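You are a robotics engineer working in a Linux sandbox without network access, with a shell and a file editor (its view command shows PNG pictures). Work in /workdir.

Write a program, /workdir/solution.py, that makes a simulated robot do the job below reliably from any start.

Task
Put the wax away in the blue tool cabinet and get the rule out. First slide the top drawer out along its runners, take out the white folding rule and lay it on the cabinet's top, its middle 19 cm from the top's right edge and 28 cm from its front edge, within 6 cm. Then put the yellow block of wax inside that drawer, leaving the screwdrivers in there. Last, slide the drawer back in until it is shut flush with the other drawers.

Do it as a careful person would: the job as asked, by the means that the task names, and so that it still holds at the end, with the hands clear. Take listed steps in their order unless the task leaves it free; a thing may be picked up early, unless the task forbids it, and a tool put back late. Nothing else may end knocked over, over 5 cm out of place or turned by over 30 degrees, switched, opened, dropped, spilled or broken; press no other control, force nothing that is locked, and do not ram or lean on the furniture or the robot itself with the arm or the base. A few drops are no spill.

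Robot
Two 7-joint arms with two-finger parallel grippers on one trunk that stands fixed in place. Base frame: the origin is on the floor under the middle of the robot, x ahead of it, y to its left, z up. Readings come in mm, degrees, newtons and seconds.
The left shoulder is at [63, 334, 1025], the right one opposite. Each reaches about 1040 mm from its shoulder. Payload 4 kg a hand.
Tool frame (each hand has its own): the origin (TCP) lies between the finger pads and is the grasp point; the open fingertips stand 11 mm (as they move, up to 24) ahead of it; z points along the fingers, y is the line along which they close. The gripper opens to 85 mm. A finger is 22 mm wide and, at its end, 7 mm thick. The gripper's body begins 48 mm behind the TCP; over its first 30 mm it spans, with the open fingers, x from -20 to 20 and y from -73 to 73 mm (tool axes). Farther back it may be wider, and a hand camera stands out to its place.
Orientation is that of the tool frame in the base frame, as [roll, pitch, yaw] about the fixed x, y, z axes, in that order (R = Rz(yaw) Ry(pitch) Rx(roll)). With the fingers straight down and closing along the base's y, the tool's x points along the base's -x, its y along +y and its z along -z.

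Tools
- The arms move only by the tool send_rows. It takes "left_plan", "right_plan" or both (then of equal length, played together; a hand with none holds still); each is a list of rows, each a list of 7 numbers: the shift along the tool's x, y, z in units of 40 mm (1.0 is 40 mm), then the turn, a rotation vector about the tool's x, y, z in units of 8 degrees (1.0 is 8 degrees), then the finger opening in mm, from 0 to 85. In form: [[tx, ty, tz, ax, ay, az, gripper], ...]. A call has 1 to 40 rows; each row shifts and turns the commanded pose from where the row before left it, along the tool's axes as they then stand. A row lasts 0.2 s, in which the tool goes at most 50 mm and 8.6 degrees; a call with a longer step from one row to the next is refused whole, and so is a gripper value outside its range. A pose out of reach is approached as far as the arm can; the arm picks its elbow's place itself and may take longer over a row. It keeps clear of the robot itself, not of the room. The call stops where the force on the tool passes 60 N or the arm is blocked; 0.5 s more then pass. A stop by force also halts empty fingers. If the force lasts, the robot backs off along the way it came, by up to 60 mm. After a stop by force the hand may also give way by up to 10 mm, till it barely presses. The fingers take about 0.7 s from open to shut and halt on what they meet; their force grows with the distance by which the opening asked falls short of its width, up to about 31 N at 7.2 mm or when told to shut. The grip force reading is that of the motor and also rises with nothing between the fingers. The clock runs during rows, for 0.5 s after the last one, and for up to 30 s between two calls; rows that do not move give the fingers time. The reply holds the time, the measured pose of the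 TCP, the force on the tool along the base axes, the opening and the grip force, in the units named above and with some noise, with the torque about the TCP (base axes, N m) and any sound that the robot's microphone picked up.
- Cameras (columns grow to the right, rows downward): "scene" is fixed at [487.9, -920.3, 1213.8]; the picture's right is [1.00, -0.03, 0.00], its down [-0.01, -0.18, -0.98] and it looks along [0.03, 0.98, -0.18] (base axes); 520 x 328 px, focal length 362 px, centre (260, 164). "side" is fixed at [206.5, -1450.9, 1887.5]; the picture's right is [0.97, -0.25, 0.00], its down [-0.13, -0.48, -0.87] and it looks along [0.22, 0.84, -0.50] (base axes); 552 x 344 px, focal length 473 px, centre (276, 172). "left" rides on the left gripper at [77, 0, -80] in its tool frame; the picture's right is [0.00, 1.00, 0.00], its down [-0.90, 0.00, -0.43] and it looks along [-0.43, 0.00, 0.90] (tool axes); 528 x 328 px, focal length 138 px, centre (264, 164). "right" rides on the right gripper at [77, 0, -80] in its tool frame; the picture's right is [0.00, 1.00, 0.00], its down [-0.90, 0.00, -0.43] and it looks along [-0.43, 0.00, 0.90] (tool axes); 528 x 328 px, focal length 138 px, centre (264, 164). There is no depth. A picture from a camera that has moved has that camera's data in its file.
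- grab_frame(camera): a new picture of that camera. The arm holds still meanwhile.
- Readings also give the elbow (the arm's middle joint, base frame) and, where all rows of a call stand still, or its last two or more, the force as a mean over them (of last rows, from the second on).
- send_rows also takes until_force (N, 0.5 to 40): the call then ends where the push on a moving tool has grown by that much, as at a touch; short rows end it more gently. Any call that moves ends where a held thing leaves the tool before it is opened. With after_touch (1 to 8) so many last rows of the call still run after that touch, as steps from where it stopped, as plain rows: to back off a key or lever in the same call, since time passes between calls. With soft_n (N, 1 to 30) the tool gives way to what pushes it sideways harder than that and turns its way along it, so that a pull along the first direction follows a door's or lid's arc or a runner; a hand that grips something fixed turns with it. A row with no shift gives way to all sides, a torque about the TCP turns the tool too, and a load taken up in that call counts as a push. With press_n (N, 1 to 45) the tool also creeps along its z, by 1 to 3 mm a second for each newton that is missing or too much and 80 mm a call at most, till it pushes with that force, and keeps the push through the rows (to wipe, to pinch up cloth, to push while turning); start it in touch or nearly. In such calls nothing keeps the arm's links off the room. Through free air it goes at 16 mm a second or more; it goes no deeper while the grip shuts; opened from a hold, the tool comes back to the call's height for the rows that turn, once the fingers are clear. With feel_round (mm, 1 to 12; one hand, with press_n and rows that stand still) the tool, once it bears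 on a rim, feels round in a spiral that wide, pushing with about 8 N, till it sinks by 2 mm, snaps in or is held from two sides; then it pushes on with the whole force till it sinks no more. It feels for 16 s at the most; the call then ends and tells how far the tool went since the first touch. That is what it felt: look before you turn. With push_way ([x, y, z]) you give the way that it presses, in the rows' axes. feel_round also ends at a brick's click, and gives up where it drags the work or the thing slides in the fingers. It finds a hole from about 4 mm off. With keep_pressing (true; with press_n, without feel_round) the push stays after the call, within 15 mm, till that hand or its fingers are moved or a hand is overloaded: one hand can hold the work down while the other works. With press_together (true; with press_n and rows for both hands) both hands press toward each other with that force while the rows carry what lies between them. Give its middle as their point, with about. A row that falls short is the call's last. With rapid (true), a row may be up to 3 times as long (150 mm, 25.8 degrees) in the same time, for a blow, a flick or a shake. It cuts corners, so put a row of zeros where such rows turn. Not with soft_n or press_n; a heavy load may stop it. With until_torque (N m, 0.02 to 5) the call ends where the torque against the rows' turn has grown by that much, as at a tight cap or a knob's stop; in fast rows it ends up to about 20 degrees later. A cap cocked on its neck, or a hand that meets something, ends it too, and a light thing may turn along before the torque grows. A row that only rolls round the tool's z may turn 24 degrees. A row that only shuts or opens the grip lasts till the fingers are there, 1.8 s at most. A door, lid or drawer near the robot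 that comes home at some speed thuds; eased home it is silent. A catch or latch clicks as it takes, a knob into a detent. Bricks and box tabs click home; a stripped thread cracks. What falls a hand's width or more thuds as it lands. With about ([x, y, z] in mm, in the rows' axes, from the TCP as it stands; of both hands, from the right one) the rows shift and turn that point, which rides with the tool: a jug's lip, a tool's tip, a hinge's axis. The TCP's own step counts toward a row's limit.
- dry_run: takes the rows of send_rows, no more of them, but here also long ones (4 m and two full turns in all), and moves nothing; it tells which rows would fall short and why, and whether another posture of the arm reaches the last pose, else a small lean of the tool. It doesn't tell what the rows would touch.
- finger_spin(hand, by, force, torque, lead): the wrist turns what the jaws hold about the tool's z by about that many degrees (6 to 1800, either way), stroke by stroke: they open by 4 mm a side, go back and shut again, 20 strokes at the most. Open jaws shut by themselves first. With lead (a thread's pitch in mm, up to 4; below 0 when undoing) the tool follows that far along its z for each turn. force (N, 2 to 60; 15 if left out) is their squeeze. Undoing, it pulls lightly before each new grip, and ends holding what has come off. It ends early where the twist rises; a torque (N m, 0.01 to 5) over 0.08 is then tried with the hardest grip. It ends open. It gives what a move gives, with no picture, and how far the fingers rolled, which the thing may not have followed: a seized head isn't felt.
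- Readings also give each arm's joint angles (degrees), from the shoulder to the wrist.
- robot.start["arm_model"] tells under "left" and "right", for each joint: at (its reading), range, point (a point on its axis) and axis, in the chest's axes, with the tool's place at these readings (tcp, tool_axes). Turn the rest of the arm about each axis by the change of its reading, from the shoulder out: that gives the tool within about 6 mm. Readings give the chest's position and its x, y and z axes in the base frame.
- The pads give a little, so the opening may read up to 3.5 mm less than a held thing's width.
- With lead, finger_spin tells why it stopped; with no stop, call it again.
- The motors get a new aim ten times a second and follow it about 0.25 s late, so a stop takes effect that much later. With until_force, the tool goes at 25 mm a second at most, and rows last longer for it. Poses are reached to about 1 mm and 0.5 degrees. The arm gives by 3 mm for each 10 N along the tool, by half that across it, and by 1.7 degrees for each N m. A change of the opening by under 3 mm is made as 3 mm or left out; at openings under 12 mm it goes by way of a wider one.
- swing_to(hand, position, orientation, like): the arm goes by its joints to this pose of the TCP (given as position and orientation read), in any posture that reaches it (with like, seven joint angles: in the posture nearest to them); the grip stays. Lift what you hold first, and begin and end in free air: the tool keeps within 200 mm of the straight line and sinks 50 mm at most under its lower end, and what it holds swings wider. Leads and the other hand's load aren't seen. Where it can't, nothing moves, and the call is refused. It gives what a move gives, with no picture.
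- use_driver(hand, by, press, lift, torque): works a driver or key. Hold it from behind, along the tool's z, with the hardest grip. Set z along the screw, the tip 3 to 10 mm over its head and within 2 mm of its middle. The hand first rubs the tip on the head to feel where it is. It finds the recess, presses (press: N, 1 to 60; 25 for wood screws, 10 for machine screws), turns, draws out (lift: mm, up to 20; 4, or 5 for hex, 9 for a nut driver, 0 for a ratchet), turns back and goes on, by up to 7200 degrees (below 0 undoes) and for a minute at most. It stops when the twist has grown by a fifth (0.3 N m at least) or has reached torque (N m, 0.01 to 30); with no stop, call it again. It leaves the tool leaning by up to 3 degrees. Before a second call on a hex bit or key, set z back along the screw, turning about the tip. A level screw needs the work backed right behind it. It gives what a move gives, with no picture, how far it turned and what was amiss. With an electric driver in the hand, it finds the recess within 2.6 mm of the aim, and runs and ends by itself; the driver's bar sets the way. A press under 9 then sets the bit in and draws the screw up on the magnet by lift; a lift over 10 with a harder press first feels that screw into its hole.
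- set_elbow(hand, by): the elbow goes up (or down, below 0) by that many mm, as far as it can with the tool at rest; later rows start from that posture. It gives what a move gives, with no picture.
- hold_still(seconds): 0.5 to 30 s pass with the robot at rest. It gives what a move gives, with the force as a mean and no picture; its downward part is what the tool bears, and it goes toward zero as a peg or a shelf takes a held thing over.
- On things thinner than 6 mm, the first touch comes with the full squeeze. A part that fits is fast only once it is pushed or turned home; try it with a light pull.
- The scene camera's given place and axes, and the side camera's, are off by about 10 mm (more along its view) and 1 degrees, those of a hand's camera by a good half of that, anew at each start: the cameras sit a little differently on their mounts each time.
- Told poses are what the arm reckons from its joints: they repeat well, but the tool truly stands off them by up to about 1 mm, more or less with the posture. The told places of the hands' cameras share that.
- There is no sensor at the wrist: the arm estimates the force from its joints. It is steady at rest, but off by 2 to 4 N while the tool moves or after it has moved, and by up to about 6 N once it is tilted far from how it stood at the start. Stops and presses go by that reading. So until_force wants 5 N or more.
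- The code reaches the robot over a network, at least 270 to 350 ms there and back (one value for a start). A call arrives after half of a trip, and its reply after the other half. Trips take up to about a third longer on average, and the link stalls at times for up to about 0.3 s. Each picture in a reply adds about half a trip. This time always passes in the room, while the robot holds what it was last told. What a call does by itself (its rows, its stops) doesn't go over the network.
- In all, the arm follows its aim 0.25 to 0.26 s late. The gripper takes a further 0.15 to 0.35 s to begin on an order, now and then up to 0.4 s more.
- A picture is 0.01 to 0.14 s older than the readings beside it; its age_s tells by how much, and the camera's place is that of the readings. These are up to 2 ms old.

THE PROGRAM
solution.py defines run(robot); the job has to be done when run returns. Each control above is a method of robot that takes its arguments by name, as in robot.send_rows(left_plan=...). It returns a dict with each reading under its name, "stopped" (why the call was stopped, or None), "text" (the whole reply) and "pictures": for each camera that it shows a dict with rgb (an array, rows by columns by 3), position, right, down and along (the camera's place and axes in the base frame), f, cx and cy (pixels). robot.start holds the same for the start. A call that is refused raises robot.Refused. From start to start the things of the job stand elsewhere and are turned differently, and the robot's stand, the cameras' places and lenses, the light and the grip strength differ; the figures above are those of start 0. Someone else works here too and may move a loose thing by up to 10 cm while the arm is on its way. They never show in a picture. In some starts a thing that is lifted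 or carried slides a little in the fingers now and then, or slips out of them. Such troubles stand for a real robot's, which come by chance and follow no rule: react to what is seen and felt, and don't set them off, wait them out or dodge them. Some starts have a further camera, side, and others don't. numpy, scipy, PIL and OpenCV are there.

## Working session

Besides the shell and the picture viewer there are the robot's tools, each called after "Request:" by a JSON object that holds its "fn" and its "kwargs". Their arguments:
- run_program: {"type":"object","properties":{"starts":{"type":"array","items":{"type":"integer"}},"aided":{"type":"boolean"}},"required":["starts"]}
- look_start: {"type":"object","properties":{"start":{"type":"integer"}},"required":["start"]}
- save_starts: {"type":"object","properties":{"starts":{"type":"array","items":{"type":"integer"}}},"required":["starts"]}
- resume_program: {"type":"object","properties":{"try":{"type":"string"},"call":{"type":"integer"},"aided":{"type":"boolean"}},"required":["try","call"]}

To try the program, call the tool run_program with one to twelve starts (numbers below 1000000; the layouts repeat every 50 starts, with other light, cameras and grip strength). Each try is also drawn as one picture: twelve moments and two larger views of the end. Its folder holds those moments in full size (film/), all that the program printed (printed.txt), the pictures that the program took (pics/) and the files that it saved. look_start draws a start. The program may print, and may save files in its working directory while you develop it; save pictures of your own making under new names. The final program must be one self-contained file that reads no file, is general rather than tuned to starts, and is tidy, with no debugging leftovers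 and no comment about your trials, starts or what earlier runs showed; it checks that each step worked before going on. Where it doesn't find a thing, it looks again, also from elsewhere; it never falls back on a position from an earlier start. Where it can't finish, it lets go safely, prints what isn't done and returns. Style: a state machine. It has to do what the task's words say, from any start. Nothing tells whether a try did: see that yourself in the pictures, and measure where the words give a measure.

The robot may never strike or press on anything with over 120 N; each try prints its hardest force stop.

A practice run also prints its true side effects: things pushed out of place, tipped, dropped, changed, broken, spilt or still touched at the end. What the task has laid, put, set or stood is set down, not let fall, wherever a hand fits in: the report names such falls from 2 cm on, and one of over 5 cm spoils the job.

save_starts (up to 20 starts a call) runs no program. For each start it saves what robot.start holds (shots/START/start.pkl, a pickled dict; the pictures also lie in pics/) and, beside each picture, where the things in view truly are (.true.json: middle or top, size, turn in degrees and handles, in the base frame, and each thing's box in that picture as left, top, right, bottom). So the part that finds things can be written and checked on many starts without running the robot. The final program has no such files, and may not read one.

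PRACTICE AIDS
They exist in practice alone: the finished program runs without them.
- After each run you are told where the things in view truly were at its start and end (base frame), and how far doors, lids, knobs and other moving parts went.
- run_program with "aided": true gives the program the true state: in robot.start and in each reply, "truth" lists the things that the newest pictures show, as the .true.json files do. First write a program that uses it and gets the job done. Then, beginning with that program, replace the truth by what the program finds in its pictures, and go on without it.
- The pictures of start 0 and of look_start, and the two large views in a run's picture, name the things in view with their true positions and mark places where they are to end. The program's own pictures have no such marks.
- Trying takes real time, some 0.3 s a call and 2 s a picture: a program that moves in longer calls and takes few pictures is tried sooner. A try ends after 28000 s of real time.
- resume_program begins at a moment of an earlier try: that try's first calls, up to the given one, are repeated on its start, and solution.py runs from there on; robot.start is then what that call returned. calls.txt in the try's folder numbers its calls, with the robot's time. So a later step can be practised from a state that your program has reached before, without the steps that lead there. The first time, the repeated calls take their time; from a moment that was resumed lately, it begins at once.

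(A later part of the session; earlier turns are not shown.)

View /workdir/view/z.png

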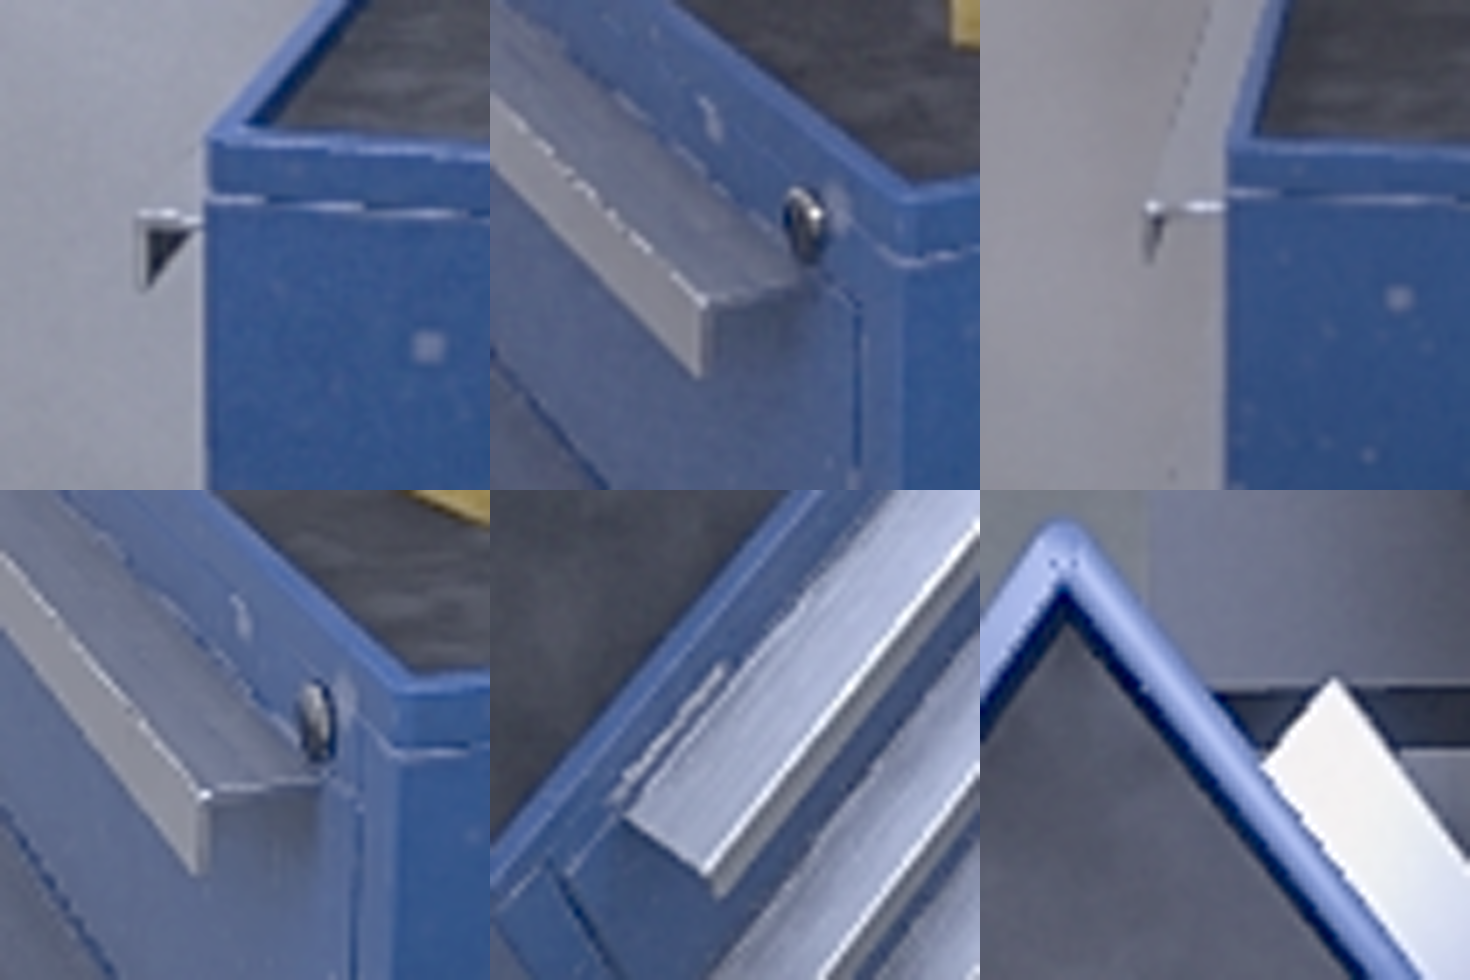

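```bash
cd /workdir; mkdir -p dev; cat > dev/base.py <<'E'
import numpy as np, pickle, cv2
from scipy.spatial.transform import Rotation as Rot

def unit(v):
    v=np.asarray(v,float); return v/np.linalg.norm(v)
def rot(axis,deg):
    return Rot.from_rotvec(unit(axis)*np.radians(deg)).as_matrix()
def frame(z,y):
    z=unit(z); y=unit(np.asarray(y,float)-z*np.dot(y,z)); return np.column_stack([np.cross(y,z),y,z])

class Kin:
    def __init__(s,start,hand):
        m=start['arm_model'][hand]; A=np.array(start['chest axes']).T; o=np.array(start['chest position'])
        s.at=np.array(m['at']); s.lim=np.array(m['range'])
        s.pt=np.array(m['point'])@A.T+o; s.ax=np.array(m['axis'])@A.T
        s.tcp=A@np.array(m['tcp'])+o; s.R=A@np.array(m['tool_axes']).T
    def fk(s,q):
        R=np.eye(3); t=np.zeros(3); P=[];X=[]
        for i in range(7):
            P.append(R@s.pt[i]+t); X.append(R@s.ax[i])
            Ri=cv2.Rodrigues(s.ax[i]*np.radians(q[i]-s.at[i]))[0]
            t=t+R@(s.pt[i]-Ri@s.pt[i]); R=R@Ri
        return R@s.tcp+t,R@s.R,np.array(P),np.array(X)
    def ik(s,p,R,q0,it=100):
        q=np.array(q0,float)
        for k in range(it):
            pp,RR,P,X=s.fk(q)
            e=np.r_[(p-pp)/300,cv2.Rodrigues(R@RR.T)[0].ravel()]
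            J=np.vstack([np.cross(X,pp-P).T/300,X.T])
            Ji=J.T@np.linalg.inv(J@J.T+1e-3*np.eye(6))
            n=np.zeros(7); n[2]=-np.radians(q[2])*0.3*(k<it-15)
            d=Ji@e+n-Ji@(J@n)
            d*=min(1,0.3/max(1e-9,np.abs(d).max()))
            q=np.clip(q+np.degrees(d),s.lim[:,0],s.lim[:,1])
        return q,np.linalg.norm(e)

class Bot:
    def __init__(s,robot):
        s.r=robot; s.last=dict(robot.start); s.grip={h:min(85,robot.start[h+'_width']) for h in('left','right')}
        s.kin={h:Kin(robot.start,h) for h in s.grip} if 'arm_model' in robot.start else None
        s.n=0
    def note(s,rep,tag=''):
        s.last.update(rep); return rep
    def show(s,h,tag=''):
        l=s.last; print(tag,l['time_s'],l[h+'_position'],l[h+'_orientation'],'F',l[h+'_ft_force'],'w',l[h+'_width'],l[h+'_grip_force'],'q',l[h+'_joint angles'],l['stopped'])
    def pose(s,h):
        return np.array(s.last[h+'_position']),Rot.from_euler('xyz',s.last[h+'_orientation'],degrees=True).as_matrix()
    def rows(s,h,p,R,step=40,turn=8):
        p0,R0=s.pose(h); R=R0 if R is None else R
        rv=Rot.from_matrix(R0.T@R).as_rotvec(); d=np.asarray(p)-p0
        n=max(1,int(np.ceil(max(np.linalg.norm(d)/step,np.degrees(np.linalg.norm(rv))/turn))))
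        out=[]
        for i in range(n):
            Ri=R0@Rot.from_rotvec(rv*i/n).as_matrix()
            out.append([float(x) for x in (*(Ri.T@d/n/40),*(np.degrees(rv)/n/8),s.grip[h])])
        return out
    def move(s,h,p,R=None,step=40,**kw):
        rows=s.rows(h,p,R,step)
        for i in range(0,len(rows),40):
            rep=s.note(s.r.send_rows(**{h+'_plan':rows[i:i+40]},**kw))
            if rep['stopped']: break
        s.show(h,'move'); return rep
    def fingers(s,h,w):
        s.grip[h]=w; rep=s.note(s.r.send_rows(**{h+'_plan':[[0,0,0,0,0,0,w]]*3})); s.show(h,'grip'); return rep
    def swing(s,h,p,R,like=None):
        kw={} if like is None else {'like':[float(x) for x in like]}
        rep=s.note(s.r.swing_to(hand=h,position=[float(x) for x in p],orientation=[float(x) for x in Rot.from_matrix(R).as_euler('xyz',degrees=True)],**kw)); s.show(h,'swing'); return rep
    def pic(s,cam):
        rep=s.note(s.r.grab_frame(camera=cam)); s.n+=1
        pickle.dump(rep,open(f'shot_{s.n:02d}_{cam}.pkl','wb')); return rep
E
cat > dev/t1.py <<'E'
exec(open('dev/base.py').read())
s=pickle.load(open('shots/0/start.pkl','rb'))
k=Kin(s,'right')
for y,yaw,al in [(100,30,0),(100,45,0),(200,45,0),(200,45,15),(100,45,20),(100,30,20),(250,50,10)]:
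  for sg in (1,-1):
    Ra=rot([0,1,0],al)
    z=Ra@np.array([np.cos(np.radians(yaw)),np.sin(np.radians(yaw)),0]); R=frame(z,Ra@[0,0,sg])
    q,e=k.ik(np.array([456,y,912.]),R,[50,55,0,120,0,-80,90*sg])
    print(y,yaw,al,sg,R[:,0].round(2),q.round(0),round(e,4))
# room
def ray(p,u,v): return unit(p['along']+p['right']*(u-p['cx'])/p['f']+p['down']*(v-p['cy'])/p['f'])
def tri(L):
    A=np.zeros((3,3));b=np.zeros(3)
    for i,cam,u,v,off in L:
        p=pickle.load(open(f'shots/{i}/start.pkl','rb'))['pictures'][cam]; d=ray(p,u,v); M=np.eye(3)-np.outer(d,d); A+=M;b+=M@(p['position']-np.array([*off,0]))
    return np.linalg.solve(A,b).round()
print('shelf front-left corner rel. top centre',tri([(0,'side',338,66,(718,100)),(1,'side',462,182,(718,100)),(3,'side',996-552,187,(718,200)),(23,'side',1507-1104,768-688,(818,50))]))
print('shelf back-left',tri([(0,'side',423,57,(718,100)),(23,'side',1578-1104,749-688,(818,50))]))
print('pole foot',tri([(0,'side',100,268,(0,0)),(4,'side',1549-1104,294,(0,0)),(6,'side',209,458-344,(0,0)),(27,'scene',572-520,925-656,(0,0))]))
print('head',tri([(0,'side',68,45,(0,0)),(1,'side',68,50,(0,0)),(23,'side',1178-1104,752-688,(0,0))]))
p=s['pictures']['right']
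for u,v in [(148,55),(477,58)]:
    d=ray(p,u,v); print('plate',p['position']+d*(730-p['position'][2])/d[2])
E
python3 dev/t1.py
```

```text
100 30 0 1 [-0.5   0.87  0.  ] [  65.   63.   -0.  130.  -36. -101.   83.] 0.0
100 30 0 -1 [ 0.5  -0.87  0.  ] [  65.   63.   -0.  130.  -35. -101.  -97.] 0.0
100 45 0 1 [-0.71  0.71  0.  ] [  50.   64.   -0.  135.   -5. -109.   88.] 0.0
100 45 0 -1 [ 0.71 -0.71  0.  ] [  50.   64.   -0.  135.   -5. -109.  -92.] 0.0
200 45 0 1 [-0.71  0.71  0.  ] [ 60.  61.  -0. 121. -15. -92.  89.] 0.0
200 45 0 -1 [ 0.71 -0.71  0.  ] [ 60.  61.  -0. 121. -15. -92. -91.] 0.0
200 45 15 1 [-0.68  0.71  0.18] [ 59.  52.  -0. 122. -13. -74.  81.] 0.0
200 45 15 -1 [ 0.68 -0.71 -0.18] [ 59.  52.  -0. 122. -13. -74. -99.] 0.0
100 45 20 1 [-0.66  0.71  0.24] [ 48.  49.  -0. 137.  -1. -82.  75.] 0.0
100 45 20 -1 [ 0.66 -0.71 -0.24] [  48.   49.   -0.  137.   -1.  -82. -105.] 0.0
100 30 20 1 [-0.47  0.87  0.17] [ 62.  46.  -0. 133. -31. -71.  81.] 0.0
100 30 20 -1 [ 0.47 -0.87 -0.17] [ 62.  46.  -0. 133. -31. -71. -99.] 0.0
250 50 10 1 [-0.75  0.64  0.13] [ 60.  56.  -0. 115.  -9. -75.  84.] 0.0
250 50 10 -1 [ 0.75 -0.64 -0.13] [ 60.  56.  -0. 115.  -9. -75. -96.] 0.0
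shelf front-left corner rel. top centre [ -19. -383. 1488.]
shelf back-left [ 189. -429. 1516.]
pole foot [-59.  -3. 732.]
head [ -28.    6. 1528.]
plate [ 159.66398062 -473.74528996  730.        ]
plate [169.27276079 531.12434254 730.        ]
```

```bash
cd /workdir; cat > dev/e1.py <<'E'
def run(robot):
    b=Bot(robot)
    th={t['name']:t for t in robot.start['truth']}
    H=np.array(th['top tool cabinet drawer']['handles'][0]); H[1]=200
    z=unit([1,1,0]); R=frame(z,[0,0,1])
    pre=H+[-70,-30,0]
    q,e=b.kin['right'].ik(pre,R,[50,55,0,120,0,-80,90]); print(q,e)
    rep=b.swing('right',pre,R,q); print(rep.keys()); print(rep['text'])
    b.pic('right')
    b.grip['right']=55
    rep=b.move('right',H,R,step=20); print(rep.keys(), list(rep['pictures'])); print(rep['text'])
    b.pic('scene')
    b.fingers('right',0)
    b.pic('right')
    for i in range(5):
        rep=b.move('right',H-[4*(i+1),0,0],R,step=4)
    rep=b.move('right',H-[80,0,0],R,step=10); print(rep['text']); print(rep.get('truth'))
    b.fingers('right',55)
    b.move('right',H-[130,0,0],R,step=20)
    b.pic('left'); print(b.last['truth'])
    print(robot.dry_run(right_plan=b.rows('right',H+[-130,0,150],R)))
    Rd=frame([0,0,-1],[0,1,0])
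    b.move('right',H+[-130,-40,120],R)
    b.swing('right',[380,-60,1080],Rd,[35,7,0,90,0,80,145])
    b.pic('right'); print(b.last['truth'])
E
cat dev/base.py dev/e1.py > solution.py
```

```text
(no output)
```

Request:
{"fn": "run_program", "kwargs": {"starts": [0], "aided": true}}

```text
start 0: the program ran to its end; ended at 36 s after 19 calls; force stops 1, the hardest at 60 N; side effects: none; picture: runs/003_start0/film.png
truly, at the start (base frame, mm): top tool cabinet drawer middle [609.0, 100.0, 841.0], slid to 0.0 (shut 0.0, open 375.0); tool cabinet top top [718.0, 100.0, 960.0], turned -90.0 degrees; beeswax block middle [561.0, 125.0, 971.0], turned 82.0 degrees; safety goggles middle [699.0, 315.0, 997.0], turned -75.0 degrees
truly, at the end (base frame, mm): top tool cabinet drawer middle [503.0, 100.0, 841.0], slid to 106.0 (shut 0.0, open 375.0); folding rule middle [521.0, -49.0, 816.0], turned 55.0 degrees; tool cabinet top top [718.0, 100.0, 960.0], turned -90.0 degrees; beeswax block middle [561.0, 125.0, 971.0], turned 82.0 degrees; safety goggles middle [699.0, 315.0, 997.0], turned -75.0 degrees; stubby screwdriver middle [466.0, 289.0, 815.0], turned -65.0 degrees
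truly, parts that move: top tool cabinet drawer slides from 0 (shut) to 375 (open) mm: 0 at the start, 0 to 106 on the way, 106 at the end; second tool cabinet drawer slides from 0 (shut) to 375 (open) mm: 0 at the start, 0 to 0 on the way, 0 at the end; third tool cabinet drawer slides from 0 (shut) to 375 (open) mm: 0 at the start, 0 to 0 on the way, 0 at the end
centre': [699.0, 315.0, 997.0], 'size': [164.0, 159.0, 76.0], 'yaw': -75.0, 'tilt': 1, 'foot_top_z': [959.0, 1036.0]}]
{'stopped': None, 'text': 'every row is in reach', 'every row is in reach': '', 'truth': [{'name': 'top tool cabinet drawer', 'centre': [503.0, 100.0, 841.0], 'handles': [[350.0, 100.0, 912.0]], 'moves': 'slides', 'axis': [-1.0, 0.0, 0.0], 'now': 106.0, 'shut_open': [0.0, 375.0]}, {'name': 'folding rule', 'centre': [521.0, -49.0, 816.0], 'size': [235.0, 17.0, 34.0], 'yaw': 55.0, 'tilt': 0, 'foot_top_z': [799.0, 833.0]}, {'name': 'tool cabinet top', 'top': [718.0, 100.0, 960.0], 'size': [656.0, 436.0], 'yaw': -90.0}, {'name': 'beeswax block', 'centre': [561.0, 125.0, 971.0], 'size': [60.0, 32.0, 22.0], 'yaw': 82.0, 'tilt': 0, 'foot_top_z': [960.0, 982.0]}, {'name': 'stubby screwdriver', 'centre': [466.0, 289.0, 815.0], 'size': [95.0, 36.0, 33.0], 'yaw': -65.0, 'tilt': 0, 'foot_top_z': [799.0, 832.0], 'handles': [[455.0, 313.0, 815.0]]}, {'name': 'second tool cabinet drawer', 'centre': [609.0, 100.0, 694.0], 'handles': [[456.0, 100.0, 765.0]], 'moves': 'slides', 'axis': [-1.0, 0.0, 0.0], 'now': 0.0, 'shut_open': [0.0, 375.0]}, {'name': 'safety goggles', 'centre': [699.0, 315.0, 997.0], 'size': [164.0, 159.0, 76.0], 'yaw': -75.0, 'tilt': 1, 'foot_top_z': [959.0, 1036.0]}], 'pictures': {}}
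move 26.6 [325.6, 159.6, 1031.6] [89.9, 0.1, 134.8] F [-1.8, 1.3, -1.0] w 55.7 0.1 q [92.2, 40.9, 16.3, 139.6, -34.5, -83.5, 81.7] None
swing 35.9 [379.9, -60.1, 1079.8] [-180.0, 0.2, 179.8] F [0.2, 0.7, 0.7] w 55.7 0.1 q [38.5, 14.7, -2.2, 83.1, 0.7, 82.0, 139.2] None
[{'name': 'top tool cabinet drawer', 'centre': [503.0, 100.0, 841.0], 'handles': [[350.0, 100.0, 912.0]], 'moves': 'slides', 'axis': [-1.0, 0.0, 0.0], 'now': 106.0, 'shut_open': [0.0, 375.0]}, {'name': 'folding rule', 'centre': [521.0, -49.0, 816.0], 'size': [235.0, 17.0, 34.0], 'yaw': 55.0, 'tilt': 0, 'foot_top_z': [799.0, 833.0]}, {'name': 'tool cabinet top', 'top': [718.0, 100.0, 960.0], 'size': [656.0, 436.0], 'yaw': -90.0}, {'name': 'beeswax block', 'centre': [561.0, 125.0, 971.0], 'size': [60.0, 32.0, 22.0], 'yaw': 82.0, 'tilt': 0, 'foot_top_z': [960.0, 982.0]}, {'name': 'safety goggles', 'centre': [699.0, 315.0, 997.0], 'size': [164.0, 159.0, 76.0], 'yaw': -75.0, 'tilt': 1, 'foot_top_z': [959.0, 1036.0]}, {'name': 'stubby screwdriver', 'centre': [466.0, 289.0, 815.0], 'size': [95.0, 36.0, 33.0], 'yaw': -65.0, 'tilt': 0, 'foot_top_z': [799.0, 832.0], 'handles': [[455.0, 313.0, 815.0]]}]
```

```bash
cd /workdir; ls runs/003_start0 runs/003_start0/pics; cat runs/003_start0/calls.txt | cut -c1-200; cut -c1-330 runs/003_start0/printed.txt
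```

```text
runs/003_start0:
calls.txt
film
film.png
pics
printed.txt
shot_01_right.pkl
shot_02_scene.pkl
shot_03_right.pkl
shot_04_left.pkl
shot_05_right.pkl
solution.py

runs/003_start0/pics:
000_left.json
000_left.png
000_right.json
000_right.png
000_scene.json
000_scene.png
000_side.json
000_side.png
003_right.json
003_right.png
005_scene.json
005_scene.png
007_right.json
007_right.png
018_left.json
018_left.png
024_right.json
024_right.png
1 6.8 s swing_to
2 7.1 s grab_frame
3 9.1 s send_rows
4 9.4 s grab_frame
5 11.6 s send_rows
6 11.9 s grab_frame
7 13.3 s send_rows
8 14.7 s send_rows
9 15.9 s send_rows
10 17.1 s send_rows
11 18.3 s send_rows
12 20.5 s send_rows
13 22.5 s send_rows
14 23.9 s send_rows
15 24.3 s grab_frame
16 24.7 s dry_run
17 26.6 s send_rows
18 35.9 s swing_to
19 36.2 s grab_frame
[ 6.88955386e+01  6.27149202e+01 -3.82738873e-04  1.30705702e+02
 -2.44740751e+01 -1.02256677e+02  8.44882396e+01] 8.473716576417359e-16
swing 6.8 [454.0, 127.2, 908.2] [126.1, -12.2, 122.3] F [-5.9, 0.5, 2.5] w 85.6 0.1 q [61.1, 33.5, 8.4, 123.8, -15.3, -31.5, 76.9] stopped (right hand): the force on the tool passed its limit at 60 N (the readings are from after the stop); the commanded pose is now the measured one
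dict_keys(['stopped', 'text', 'time_s', 'left_position', 'left_orientation', 'left_ft_force', 'left_torque', 'left_width', 'left_grip_force', 'left_joint angles', 'left_elbow', 'right_position', 'right_orientation', 'right_ft_force', 'right_torque', 'right_width', 'right_grip_force', 'right_joint angles', 'right_elbow', 'chest p
time_s: 6.8
left_position: [320.9, 197.4, 1226.8]
left_orientation: [179.9, 0.3, 179.9]
left_ft_force: [-1.2, 0.1, -0.5]
left_torque: [0.09, -0.25, 0.01]
left_width: 85.1
left_grip_force: 0.1
left_joint angles: [39.4, -1.7, 12.1, 74.8, 0.6, 106.5, 152.8]
left_elbow: [55.1, 341.0, 1445.2]
right_position: [454.0, 127.2, 908.2]
right_orientation: [126.1, -12.2, 122.3]
right_ft_force: [-5.9, 0.5, 2.5]
right_torque: [-0.16, -0.04, -0.33]
right_width: 85.6
right_grip_force: 0.1
right_joint angles: [61.1, 33.5, 8.4, 123.8, -15.3, -31.5, 76.9]
right_elbow: [177.9, -129.0, 1375.0]
chest position: [-0.2, -0.3, 1025.0]
chest axes: [[1.0, 0.0001, 0.0002], [-0.0001, 1.0, 0.0001], [-0.0002, -0.0001, 1.0]]
stops so far: 1, the hardest at 60 N
stopped (right hand): the force on the tool passed its limit at 60 N (the readings are from after the stop); the commanded pose is now the measured one
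move 9.1 [458.4, 200.4, 911.7] [90.9, -0.5, 135.2] F [-1.4, 1.9, -0.5] w 55.2 0.1 q [76.3, 62.9, 22.3, 121.3, -19.0, -84.6, 70.1] None
dict_keys(['stopped', 'text', 'time_s', 'left_position', 'left_orientation', 'left_ft_force', 'left_torque', 'left_width', 'left_grip_force', 'left_joint angles', 'left_elbow', 'right_position', 'right_orientation', 'right_ft_force', 'right_torque', 'right_width', 'right_grip_force', 'right_joint angles', 'right_elbow', "right j
time_s: 9.1
left_position: [321.2, 197.3, 1226.6]
left_orientation: [179.9, 0.3, 179.9]
left_ft_force: [-1.1, 0.5, 0.0]
left_torque: [0.04, -0.34, 0.13]
left_width: 85.1
left_grip_force: 0.0
left_joint angles: [39.5, -1.6, 12.0, 74.8, 0.6, 106.5, 152.8]
left_elbow: [55.1, 341.0, 1445.2]
right_position: [458.4, 200.4, 911.7]
right_orientation: [90.9, -0.5, 135.2]
right_ft_force: [-1.4, 1.9, -0.5]
right_torque: [0.05, 0.06, -0.44]
right_width: 55.2
right_grip_force: 0.1
right_joint angles: [76.3, 62.9, 22.3, 121.3, -19.0, -84.6, 70.1]
right_elbow: [155.0, 33.9, 1214.0]
right joints allow a turn about the tool's z of: [360.0, -130.0]
chest position: [0.0, -0.2, 1025.0]
chest axes: [[1.0, 0.0, 0.0], [0.0, 1.0, 0.0], [0.0, 0.0, 1.0]]
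stops so far: 1, the hardest at 60 N
grip 11.6 [458.7, 200.1, 916.3] [90.0, -0.2, 135.2] F [-2.4, -0.2, 6.7] w 24.0 30.8 q [76.4, 63.0, 22.5, 121.3, -19.3, -85.4, 70.3] None
move 13.3 [458.2, 200.2, 916.2] [89.5, 0.2, 134.4] F [4.9, 1.8, 11.2] w 23.5 30.7 q [77.0, 63.4, 22.2, 121.0, -21.1, -85.5, 70.9] None
move 14.7 [449.2, 200.4, 915.9] [89.4, 0.1, 134.5] F [7.9, 4.6, 15.2] w 23.5 30.9 q [77.9, 63.4, 21.7, 121.7, -22.1, -86.2, 70.9] None
move 15.9 [445.2, 200.2, 916.3] [89.4, -0.1, 134.7] F [7.7, 3.9, 19.0] w 23.5 31.4 q [78.1, 63.4, 21.6, 122.1, -22.3, -86.6, 70.8] None
move 17.1 [439.4, 200.1, 916.2] [89.5, -0.1, 134.9] F [6.8, 4.1, 25.1] w 23.5 30.7 q [78.6, 63.3, 21.3, 122.7, -22.7, -86.9, 70.8] None
move 18.3 [436.8, 200.1, 916.3] [89.5, -0.1, 135.0] F [5.8, 2.4, 30.5] w 23.5 30.8 q [78.9, 63.3, 21.2, 122.9, -22.9, -87.1, 70.8] None
move 20.5 [374.7, 200.1, 915.9] [89.5, -0.2, 135.1] F [5.8, 6.2, 34.6] w 23.5 30.7 q [85.9, 62.9, 17.2, 127.0, -31.6, -89.8, 72.2] None
time_s: 20.5
left_position: [320.9, 197.2, 1226.7]
left_orientation: [179.9, 0.3, 179.9]
left_ft_force: [-1.1, 0.5, 0.2]
left_torque: [0.03, -0.36, 0.17]
left_width: 85.1
left_grip_force: 0.1
left_joint angles: [39.4, -1.6, 12.1, 74.8, 0.6, 106.5, 152.8]
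left_elbow: [55.1, 341.0, 1445.2]
right_position: [374.7, 200.1, 915.9]
right_orientation: [89.5, -0.2, 135.1]
right_ft_force: [5.8, 6.2, 34.6]
right_torque: [-0.03, -0.41, -0.8]
right_width: 23.5
right_grip_force: 30.7
right_joint angles: [85.9, 62.9, 17.2, 127.0, -31.6, -89.8, 72.2]
right_elbow: [93.2, 44.0, 1215.1]
right joints allow a turn about the tool's z of: [360.0, -50.0]
chest position: [-0.2, -0.3, 1025.0]
chest axes: [[1.0, 0.0, 0.0002], [0.0, 1.0, 0.0001], [-0.0002, -0.0001, 1.0]]
stops so far: 1, the hardest at 60 N
[{'name': 'top tool cabinet drawer', 'centre': [525.0, 100.0, 841.0], 'handles': [[372.0, 100.0, 912.0]], 'moves': 'slides', 'axis': [-1.0, 0.0, 0.0], 'now': 83.5, 'shut_open': [0.0, 375.0]}, {'name': 'tool cabinet top', 'top': [718.0, 100.0, 960.0], 'size': [656.0, 436.0], 'yaw': -90.0}, {'name': 'beeswax block', 'centre': [561
grip 22.5 [368.7, 200.4, 899.8] [92.1, -0.2, 136.7] F [1.3, 6.5, 15.0] w 57.2 6.0 q [85.4, 63.3, 17.1, 127.9, -29.0, -89.0, 71.6] None
move 23.9 [323.7, 196.4, 902.2] [91.3, -0.1, 134.7] F [-0.9, 1.2, 1.1] w 55.7 0.1 q [91.9, 63.5, 13.0, 129.1, -39.9, -90.2, 73.4] None
[{'name': 'top tool cabinet drawer', 'centre': [503.0, 100.0, 841.0], 'handles': [[350.0, 100.0, 912.0]], 'moves': 'slides', 'axis': [-1.0, 0.0, 0.0], 'now': 106.0, 'shut_open': [0.0, 375.0]}, {'name': 'folding rule', 'centre': [521.0, -49.0, 816.0], 'size': [235.0, 17.0, 34.0], 'yaw': 55.0, 'tilt': 0, 'foot_top_z': [799.0, 833.
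{'stopped': None, 'text': 'every row is in reach', 'every row is in reach': '', 'truth': [{'name': 'top tool cabinet drawer', 'centre': [503.0, 100.0, 841.0], 'handles': [[350.0, 100.0, 912.0]], 'moves': 'slides', 'axis': [-1.0, 0.0, 0.0], 'now': 106.0, 'shut_open': [0.0, 375.0]}, {'name': 'folding rule', 'centre': [521.0, -49.0
move 26.6 [325.6, 159.6, 1031.6] [89.9, 0.1, 134.8] F [-1.8, 1.3, -1.0] w 55.7 0.1 q [92.2, 40.9, 16.3, 139.6, -34.5, -83.5, 81.7] None
swing 35.9 [379.9, -60.1, 1079.8] [-180.0, 0.2, 179.8] F [0.2, 0.7, 0.7] w 55.7 0.1 q [38.5, 14.7, -2.2, 83.1, 0.7, 82.0, 139.2] None
[{'name': 'top tool cabinet drawer', 'centre': [503.0, 100.0, 841.0], 'handles': [[350.0, 100.0, 912.0]], 'moves': 'slides', 'axis': [-1.0, 0.0, 0.0], 'now': 106.0, 'shut_open': [0.0, 375.0]}, {'name': 'folding rule', 'centre': [521.0, -49.0, 816.0], 'size': [235.0, 17.0, 34.0], 'yaw': 55.0, 'tilt': 0, 'foot_top_z': [799.0, 833.
```

View /workdir/runs/003_start0/film.png

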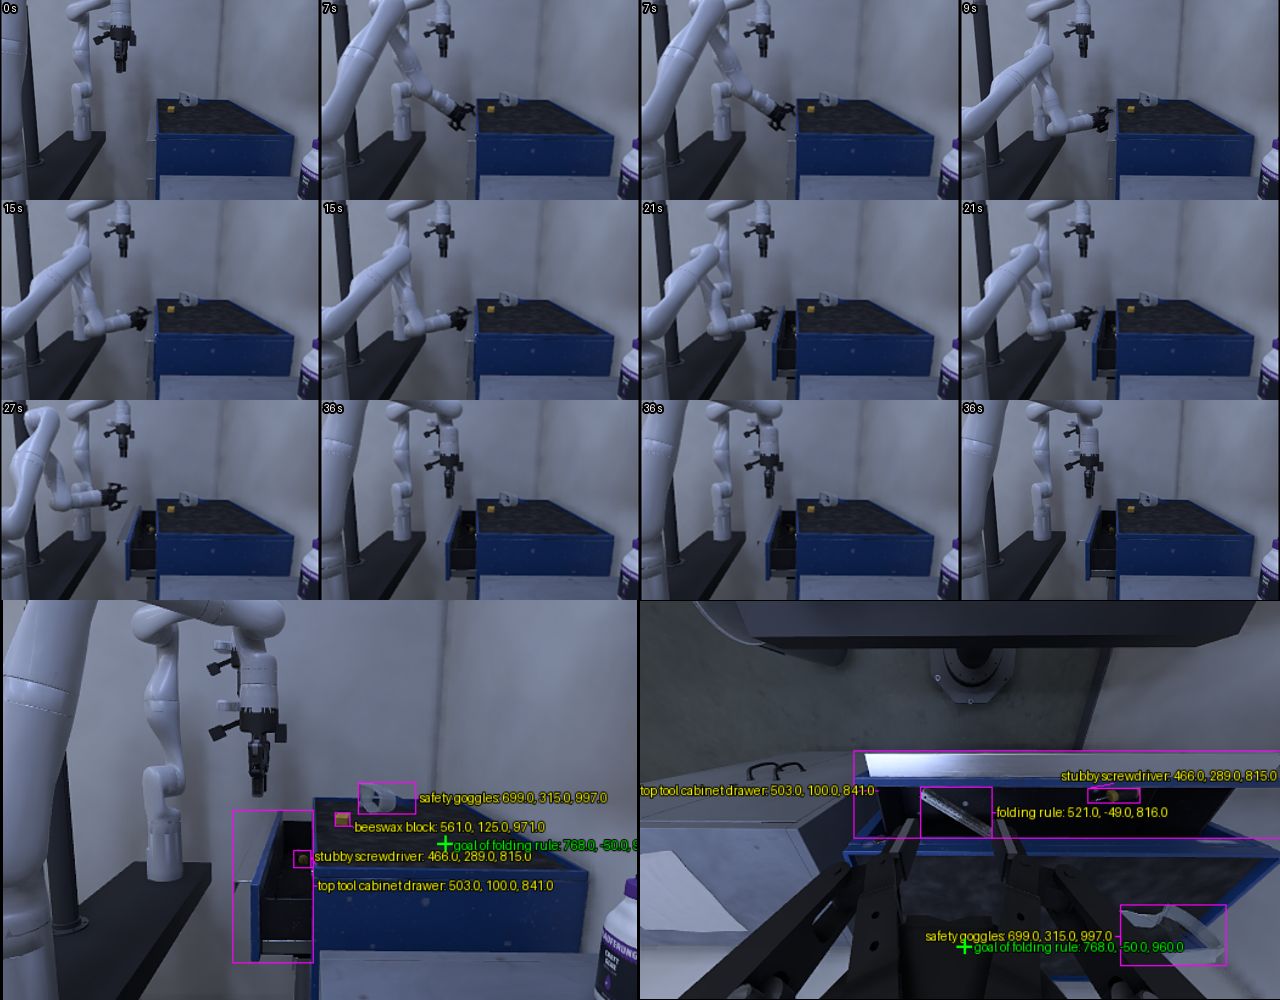

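```bash
cd /workdir; python3 - <<'E'
s=open('dev/base.py').read()
s=s.replace("        s.n=0\n","        s.n=0; s.cmd={h:s.pose(h) for h in s.grip}\n")
s=s.replace("p0,R0=s.pose(h); R=R0 if R is None else R","p0,R0=s.cmd[h]; R=R0 if R is None else R")
s=s.replace("        s.show(h,'move'); return rep","        s.cmd[h]=s.pose(h) if rep['stopped'] else (np.array(p,float),s.cmd[h][1] if R is None else R)\n        s.show(h,'move'); return rep")
s=s.replace("**kw)); s.show(h,'swing'); return rep","**kw)); s.show(h,'swing'); s.cmd[h]=s.pose(h); return rep")
open('dev/base.py','w').write(s)
E
cat > dev/e2.py <<'E'
def tail(rep): print('   >>',[l for l in rep['text'].split('\n') if not l.startswith(('left_','right_','chest','time'))])
def run(robot):
    b=Bot(robot)
    for h in('right','left'):
      for a in (10,-10):
        print(h,a,robot.dry_run(**{h+'_plan':[[0,0,0,0,0,a/8*3,85]]*12})['text'])
    print(robot.dry_run(right_plan=[[-2,0,0,0,0,0,85]]*8)['text'])
    print(robot.dry_run(right_plan=[[0,2,0,0,0,0,85]]*5)['text'])
    print(robot.dry_run(right_plan=[[1,-1,1,0,0,0,85]]*8)['text'])
    Rd=frame([0,0,-1],[0,1,0])
    tail(b.move('left',[330,400,1250],Rd))
    tail(b.move('right',[450,-450,1200],Rd))
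    b.pic('scene')
    for a in (-45,-90,-135,-180,-90,0,90):
        tail(b.move('right',[450,-450,1200],rot([0,0,1],a)@Rd))
        if a==90: b.pic('scene'); b.fingers('right',0); b.pic('scene'); b.pic('right'); b.fingers('right',45); b.pic('scene'); b.pic('right'); b.fingers('right',85); b.pic('right')
    z=unit([1,1,0]); R=frame(z,[0,0,1])
    R0=rot([-1,1,0],90)@R
    print(R0)
    tail(b.move('right',[360,30,1100],R0))
    for a in (70,50,30,15,0):
        f=1-a/90
        tail(b.move('right',np.array([360,30,1100])*(1-f)+f*np.array([380,160,1000]),rot([-1,1,0],a)@R))
    tail(b.move('right',[380,170,916],R))
    tail(b.move('right',[380,160,1000],R))
    tail(b.move('right',[360,30,1100],R0))
    tail(b.move('right',[380,160,1000],R))
    tail(b.move('right',[360,0,1100],Rd))
    tail(b.move('right',[600,-100,1100],Rd))
    tail(b.move('right',[850,0,1050],rot([0,0,1],23)@rot([0,1,0],-40)@Rd))
    tail(b.move('right',[950,0,1050],rot([0,0,1],23)@rot([0,1,0],-40)@Rd))
    tail(b.move('right',[360,0,1100],Rd))
E
cat dev/base.py dev/e2.py > solution.py
```

```text
(no output)
```

Request:
{"fn": "run_program", "kwargs": {"starts": [0], "aided": true}}

```text
start 0: the program ran to its end; ended at 76 s after 41 calls; force stops 2, the hardest at 87 N; side effects: none; picture: runs/004_start0/film.png
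truly, at the start (base frame, mm): top tool cabinet drawer middle [609.0, 100.0, 841.0], slid to 0.0 (shut 0.0, open 375.0); tool cabinet top top [718.0, 100.0, 960.0], turned -90.0 degrees; beeswax block middle [561.0, 125.0, 971.0], turned 82.0 degrees; safety goggles middle [699.0, 315.0, 997.0], turned -75.0 degrees
truly, at the end (base frame, mm): top tool cabinet drawer middle [609.0, 100.0, 841.0], slid to 0.0 (shut 0.0, open 375.0); tool cabinet top top [718.0, 100.0, 960.0], turned -90.0 degrees; beeswax block middle [561.0, 125.0, 971.0], turned 82.0 degrees; safety goggles middle [699.0, 315.0, 997.0], turned -75.0 degrees
truly, parts that move: top tool cabinet drawer slides from 0 (shut) to 375 (open) mm: 0 at the start, 0 to 0 on the way, 0 at the end; second tool cabinet drawer slides from 0 (shut) to 375 (open) mm: 0 at the start, 0 to 0 on the way, 0 at the end
sured one']
move 50.8 [649.8, -224.7, 1032.2] [88.1, 8.3, 124.3] F [-3.5, -0.7, -1.3] w 85.1 0.1 q [-56.3, 78.6, -75.6, 125.3, 27.3, -38.0, 155.0] stopped in row 4 (right hand): the force on the tool passed its limit at 72 N (the readings are from after the stop); the commanded pose is now the measured one
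   >> ["right joints allow a turn about the tool's z of: [360.0, -120.0]", 'stops so far: 2, the hardest at 87 N', 'stopped in row 4 (right hand): the force on the tool passed its limit at 72 N (the readings are from after the stop); the commanded pose is now the measured one']
move 54.8 [362.8, 31.1, 1110.8] [179.0, -1.4, 134.7] F [1.1, -0.7, 0.9] w 85.1 0.1 q [33.0, 23.2, -26.3, 67.8, 8.9, 89.9, 77.4] None
   >> ["right joints allow a turn about the tool's z of: [270.0, -130.0]", 'stops so far: 2, the hardest at 87 N']
move 60.5 [383.4, 164.9, 1014.7] [89.2, -1.9, 134.7] F [-1.4, 2.1, -0.3] w 85.1 0.0 q [68.4, 44.6, -1.2, 135.3, 155.4, 91.0, -91.1] None
   >> ["right joints allow a turn about the tool's z of: [150.0, -100.0]", 'stops so far: 2, the hardest at 87 N']
move 65.0 [363.5, 1.7, 1110.6] [178.2, -0.4, 179.6] F [-0.5, -0.1, 0.3] w 85.1 0.0 q [53.3, 17.8, 10.1, 73.3, 175.4, -88.2, -44.0] None
   >> ["right joints allow a turn about the tool's z of: [140.0, -210.0]", 'stops so far: 2, the hardest at 87 N']
move 67.2 [602.8, -99.3, 1104.7] [178.2, -0.5, 179.7] F [-1.4, 0.1, -0.1] w 85.1 0.1 q [29.6, 43.0, 26.3, 33.6, 159.8, -105.8, -15.7] None
   >> ["right joints allow a turn about the tool's z of: [170.0, -190.0]", 'stops so far: 2, the hardest at 87 N']
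move 69.5 [853.4, -1.3, 1056.1] [177.3, 40.0, -159.1] F [-0.7, -1.1, -0.3] w 85.1 0.1 q [28.8, 56.3, 31.0, 29.8, 145.9, -58.1, 10.0] None
   >> ["right joints allow a turn about the tool's z of: [190.0, -170.0]", 'stops so far: 2, the hardest at 87 N']
move 71.7 [884.6, -1.3, 1055.7] [177.4, 40.8, -159.1] F [-1.2, -0.4, -1.6] w 85.1 0.2 q [22.0, 67.2, 43.5, 3.1, 133.8, -69.8, 2.1] None
   >> ['right hand out of reach, approached as far as the arm can: row 2 (row 2: joint 4 at its end (1 is at the shoulder); short by 35.0 mm and 0.0 degrees)', "right joints allow a turn about the tool's z of: [180.0, -170.0]", 'stops so far: 2, the hardest at 87 N']
move 76.2 [294.6, 1.0, 1105.6] [177.8, -0.1, 179.5] F [-0.4, -0.8, 1.3] w 85.1 0.1 q [98.6, 16.1, 61.3, 84.1, 164.1, -86.8, -38.1] None
   >> ["right joints allow a turn about the tool's z of: [140.0, -220.0]", 'stops so far: 2, the hardest at 87 N']
```

```bash
cd /workdir; head -52 runs/004_start0/printed.txt | sed -e 's/F \[[^]]*\]//' -e "s/right joints allow a turn about the tool's z of//" | cut -c1-420
```

```text
right 10 every row is in reach
right -10 right hand would fall short: row 3, 4, 5, 6, 7, 8, 9 (row 3: joint 6, 7 at its end (1 is at the shoulder); short by 2.0 mm and 8.0 degrees; another posture of the arm reaches the last pose)
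left 10 left hand would fall short: row 3, 4, 5, 6, 7, 8, 9 (row 3: joint 6, 7 at its end (1 is at the shoulder); short by 2.0 mm and 24.0 degrees; another posture of the arm reaches the last pose)
left -10 every row is in reach
right hand would fall short: row 3, 4, 5, 6, 7, 8 (row 3: joint 6 at its end (1 is at the shoulder); short by 11.0 mm and 0.0 degrees; no clear posture reaches the last pose from here)
right hand would fall short: row 3, 4, 5 (row 3: the arm would meet the other arm; short by 15.0 mm and 0.0 degrees; no clear posture reaches the last pose from here)
right hand would fall short: row 5, 6, 7, 8 (row 5: the arm would meet the robot's body; short by 33.0 mm and 0.0 degrees; no clear posture reaches the last pose from here; it does with the tool turned by [30.0, 0.0, 0.0] degrees about the base axes)
move 4.7 [329.9, 399.6, 1250.5] [-179.7, 0.1, 179.8]  w 85.1 0.1 q [75.6, -14.9, 65.6, 72.0, 14.5, 113.4, 175.2] None
   >> ["left joints allow a turn about the tool's z of: [10.0, -360.0]"]
move 9.4 [450.3, -448.5, 1200.5] [-180.0, -0.1, -179.9]  w 85.1 0.1 q [-54.4, 25.8, -70.1, 60.0, 25.6, 108.8, 175.1] None
   >> [": [360.0, -10.0]"]
move 12.7 [450.1, -449.5, 1201.0] [-179.7, 0.0, 135.3]  w 85.1 0.1 q [-50.4, 22.0, -57.7, 60.0, 19.5, 107.1, 135.8] None
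   >> [": [330.0, -60.0]"]
move 14.7 [449.8, -449.8, 1200.9] [-180.0, 0.0, 89.8]  w 85.1 0.1 q [-45.6, 19.2, -46.3, 60.3, 14.3, 105.7, 94.6] None
   >> [": [280.0, -100.0]"]
move 16.8 [449.6, -449.5, 1200.6] [-179.8, 0.1, 45.1]  w 85.1 0.1 q [-40.0, 17.5, -36.1, 60.4, 10.5, 105.3, 53.1] None
   >> [": [240.0, -150.0]"]
move 18.8 [450.0, -449.5, 1200.5] [180.0, 0.0, 0.0]  w 85.1 0.0 q [-36.4, 16.4, -29.6, 60.8, 8.2, 104.6, 10.0] None
   >> [": [190.0, -190.0]"]
move 22.0 [450.4, -449.9, 1201.0] [179.9, -0.2, 89.9]  w 85.1 0.1 q [-46.2, 19.5, -47.3, 60.2, 14.5, 105.7, 94.5] None
   >> [": [280.0, -100.0]"]
move 25.2 [449.6, -450.3, 1200.7] [-180.0, 0.2, -179.9]  w 85.1 0.1 q [-54.8, 25.2, -69.2, 60.3, 24.8, 108.3, 176.0] None
   >> [": [360.0, -10.0]"]
move 26.7 [449.7, -450.1, 1200.0] [180.0, 0.2, -164.4]  w 85.1 0.1 q [-56.4, 38.1, -98.1, 60.4, 43.6, 117.4, 175.6] None
   >> ['right hand out of reach, approached as far as the arm can: row 3 (row 3: joint 6, 7 at its end (1 is at the shoulder); short by 1.0 mm and 7.0 degrees)', ": [360.0, 0.0]"]
grip 29.8 [449.7, -449.5, 1199.2] [180.0, 0.2, -164.4]  w 0.0 25.5 q [-56.4, 38.1, -98.0, 60.6, 43.5, 117.3, 175.6] None
grip 32.9 [449.7, -449.5, 1199.2] [180.0, 0.2, -164.4]  w 45.1 0.1 q [-56.4, 38.1, -98.0, 60.6, 43.5, 117.3, 175.6] None
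grip 35.9 [449.7, -449.5, 1199.2] [180.0, 0.2, -164.4]  w 85.1 0.1 q [-56.4, 38.1, -98.0, 60.6, 43.5, 117.3, 175.6] None
[[-7.07106781e-01  7.07106781e-01  5.55111512e-17]
 [ 7.07106781e-01  7.07106781e-01  7.85046229e-17]
 [ 4.26642159e-17  1.11022302e-16 -1.00000000e+00]]
move 40.3 [641.7, -355.1, 1154.7] [179.9, 0.2, 135.7]  w 85.1 0.1 q [-2.6, 46.4, -0.2, 15.3, 0.2, 118.1, 138.3] None
   >> ['right hand out of reach, approached as far as the arm can: row 8 (row 8: joint 6 at its end (1 is at the shoulder); short by 15.0 mm and 4.0 degrees)', ": [320.0, -40.0]"]
move 41.9 [646.4, -325.5, 1133.6] [159.6, 0.5, 135.8]  w 85.1 0.0 q [-12.0, 29.0, -7.7, 55.8, -11.9, 82.4, 141.8] None
   >> [": [340.0, -40.0]"]
move 43.3 [650.4, -296.9, 1110.6] [139.9, 0.5, 136.0]  w 85.1 0.1 q [-24.4, 22.9, -16.1, 80.3, -31.6, 57.5, 159.4] None
   >> [": [350.0, -80.0]"]
move 45.2 [654.3, -267.0, 1089.1] [119.8, 0.1, 135.9]  w 85.1 0.1 q [-56.8, 37.1, -62.4, 98.6, -34.4, 27.6, 173.8] None
   >> [": [360.0, -90.0]"]
move 46.4 [657.0, -245.9, 1071.7] [104.7, 0.2, 135.6]  w 85.1 0.0 q [-62.7, 62.8, -83.2, 109.1, -19.6, 3.7, 176.5] None
   >> [": [360.0, -90.0]"]
move 47.6 [660.4, -224.6, 1055.6] [89.4, 0.4, 135.6]  w 85.1 0.0 q [-60.1, 88.0, -90.9, 114.0, 1.7, -8.4, 176.5] None
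   >> [": [360.0, -90.0]"]
move 49.2 [658.5, -226.5, 1023.3] [90.7, 1.6, 135.1]  w 77.2 0.0 q [-60.4, 88.2, -86.0, 114.9, 21.0, -10.0, 160.2] stopped in row 3 (right hand): the force on the tool passed its limit at 87 N (the readings are from after the stop); the commanded pose is now the measured one
   >> [": [360.0, -80.0]", 'stops so far: 1, the hardest at 87 N', 'stopped in row 3 (right hand): the force on the tool passed its limit at 87 N (the readings are from after the stop); the commanded pose is now the measured one']
move 50.8 [649.8, -224.7, 1032.2] [88.1, 8.3, 124.3]  w 85.1 0.1 q [-56.3, 78.6, -75.6, 125.3, 27.3, -38.0, 155.0] stopped in row 4 (right hand): the force on the tool passed its limit at 72 N (the readings are from after the stop); the commanded pose is now the measured one
   >> [": [360.0, -120.0]", 'stops so far: 2, the hardest at 87 N', 'stopped in row 4 (right hand): the force on the tool passed its limit at 72 N (the readings are from after the stop); the commanded pose is now the measured one']
move 54.8 [362.8, 31.1, 1110.8] [179.0, -1.4, 134.7]  w 85.1 0.1 q [33.0, 23.2, -26.3, 67.8, 8.9, 89.9, 77.4] None
   >> [": [270.0, -130.0]", 'stops so far: 2, the hardest at 87 N']
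move 60.5 [383.4, 164.9, 1014.7] [89.2, -1.9, 134.7]  w 85.1 0.0 q [68.4, 44.6, -1.2, 135.3, 155.4, 91.0, -91.1] None
   >> [": [150.0, -100.0]", 'stops so far: 2, the hardest at 87 N']
move 65.0 [363.5, 1.7, 1110.6] [178.2, -0.4, 179.6]  w 85.1 0.0 q [53.3, 17.8, 10.1, 73.3, 175.4, -88.2, -44.0] None
```

```bash
cd /workdir; cat > dev/t2.py <<'E'
exec(open('dev/base.py').read())
import re
np.set_printoptions(suppress=True,linewidth=200)
s=pickle.load(open('shots/0/start.pkl','rb'))
k=Kin(s,'right')
Q=[np.array(eval(re.search(r' q (\[[^]]*\])',l).group(1))) for l in open('runs/004_start0/printed.txt') if l.startswith('move')][1:]
Q=[np.array(s['right_joint angles'])]+Q
def follow(q,qb,n=40):
    p0,R0,_,_=k.fk(q); p1,R1,_,_=k.fk(qb); rv=Rot.from_matrix(R0.T@R1).as_rotvec()
    for i in range(1,n+1):
        p=p0+(p1-p0)*i/n; R=R0@Rot.from_rotvec(rv*i/n).as_matrix()
        for it in range(6):
            pp,RR,P,X=k.fk(q); e=np.r_[(p-pp)/1000,cv2.Rodrigues(R@RR.T)[0].ravel()]
            J=np.vstack([np.cross(X,pp-P).T/1000,X.T]); q=np.clip(q+np.degrees(J.T@np.linalg.solve(J@J.T+1e-4*np.eye(6),e)),k.lim[:,0],k.lim[:,1])
    return q
for a,b in zip(Q,Q[1:]): print(b,(follow(a,b)-b).round())
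E
python3 dev/t2.py; python3 - <<'E'
import cv2,numpy as np,pickle,glob
from scipy.spatial.transform import Rotation as Rot
out=[]
fs=['runs/004_start0/shot_01_scene.pkl','runs/003_start0/shot_02_scene.pkl','shots/4/start.pkl']
for f,sc,hw in zip(fs,(2,6,4),(130,43,65)):
    r=pickle.load(open(f,'rb')); p=r['pictures']['scene']
    if 'right_position' not in r: print(r.keys()); break
E
```

```text
[-54.4  25.8 -70.1  60.   25.6 108.8 175.1] [ 1. -1.  2.  0. -1. -0. -0.]
[-50.4  22.  -57.7  60.   19.5 107.1 135.8] [-0.  0. -1. -0.  0.  0. -0.]
[-45.6  19.2 -46.3  60.3  14.3 105.7  94.6] [-0.  0. -1. -0.  0.  0. -0.]
[-40.   17.5 -36.1  60.4  10.5 105.3  53.1] [-1.  0. -1. -0.  0.  0. -0.]
[-36.4  16.4 -29.6  60.8   8.2 104.6  10. ] [ 1. -0.  2.  0. -1. -0.  0.]
[-46.2  19.5 -47.3  60.2  14.5 105.7  94.5] [ 0. -0.  0.  0. -0. -0.  0.]
[-54.8  25.2 -69.2  60.3  24.8 108.3 176. ] [-0.  0. -1. -0.  1.  0. -1.]
[-56.4  38.1 -98.1  60.4  43.6 117.4 175.6] [ 0.  0. -0. -0.  0. -0. -1.]
[ -2.6  46.4  -0.2  15.3   0.2 118.1 138.3] [ -5.   4. -56.  -2.  49.  -1.  -8.]
[-12.   29.   -7.7  55.8 -11.9  82.4 141.8] [ 0. -0.  1.  0. -0.  0.  0.]
[-24.4  22.9 -16.1  80.3 -31.6  57.5 159.4] [ 0. -0.  1.  0. -0.  0.  0.]
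[-56.8  37.1 -62.4  98.6 -34.4  27.6 173.8] [ 0. -1.  1.  0. -2.  0.  1.]
[-62.7  62.8 -83.2 109.1 -19.6   3.7 176.5] [-0.  0. -0. -0.  2. -0. -2.]
[-60.1  88.  -90.9 114.    1.7  -8.4 176.5] [-0. -0.  0. -0.  1.  0. -2.]
[-60.4  88.2 -86.  114.9  21.  -10.  160.2] [ -0.   2.  -2.   0. -14.   1.  15.]
[-56.3  78.6 -75.6 125.3  27.3 -38.  155. ] [-1.  5. -5. -0. -7.  3. 11.]
[ 33.   23.2 -26.3  67.8   8.9  89.9  77.4] [-10.   4. -20.  -0.   9.   2.  -7.]
[ 68.4  44.6  -1.2 135.3 155.4  91.  -91.1] [ -7.   1. -10.  -0.   1.   3.   6.]
[ 53.3  17.8  10.1  73.3 175.4 -88.2 -44. ] [-4.  0. -7. -0. -0.  0. -2.]
[  29.6   43.    26.3   33.6  159.8 -105.8  -15.7] [ -4.  -1. -13.  -0.   9.   1.  -3.]
[ 28.8  56.3  31.   29.8 145.9 -58.1  10. ] [ -2.  -1. -10.  -0.  10.   1.  -3.]
[ 22.   67.2  43.5   3.1 133.8 -69.8   2.1] [ -0.   0. -12.  -0.  12.   0.  -0.]
[ 98.6  16.1  61.3  84.1 164.1 -86.8 -38.1] [-0. -0. -0. -0.  0.  0. -0.]
dict_keys(['stopped', 'text', 'taken', 'truth', 'pictures'])
```

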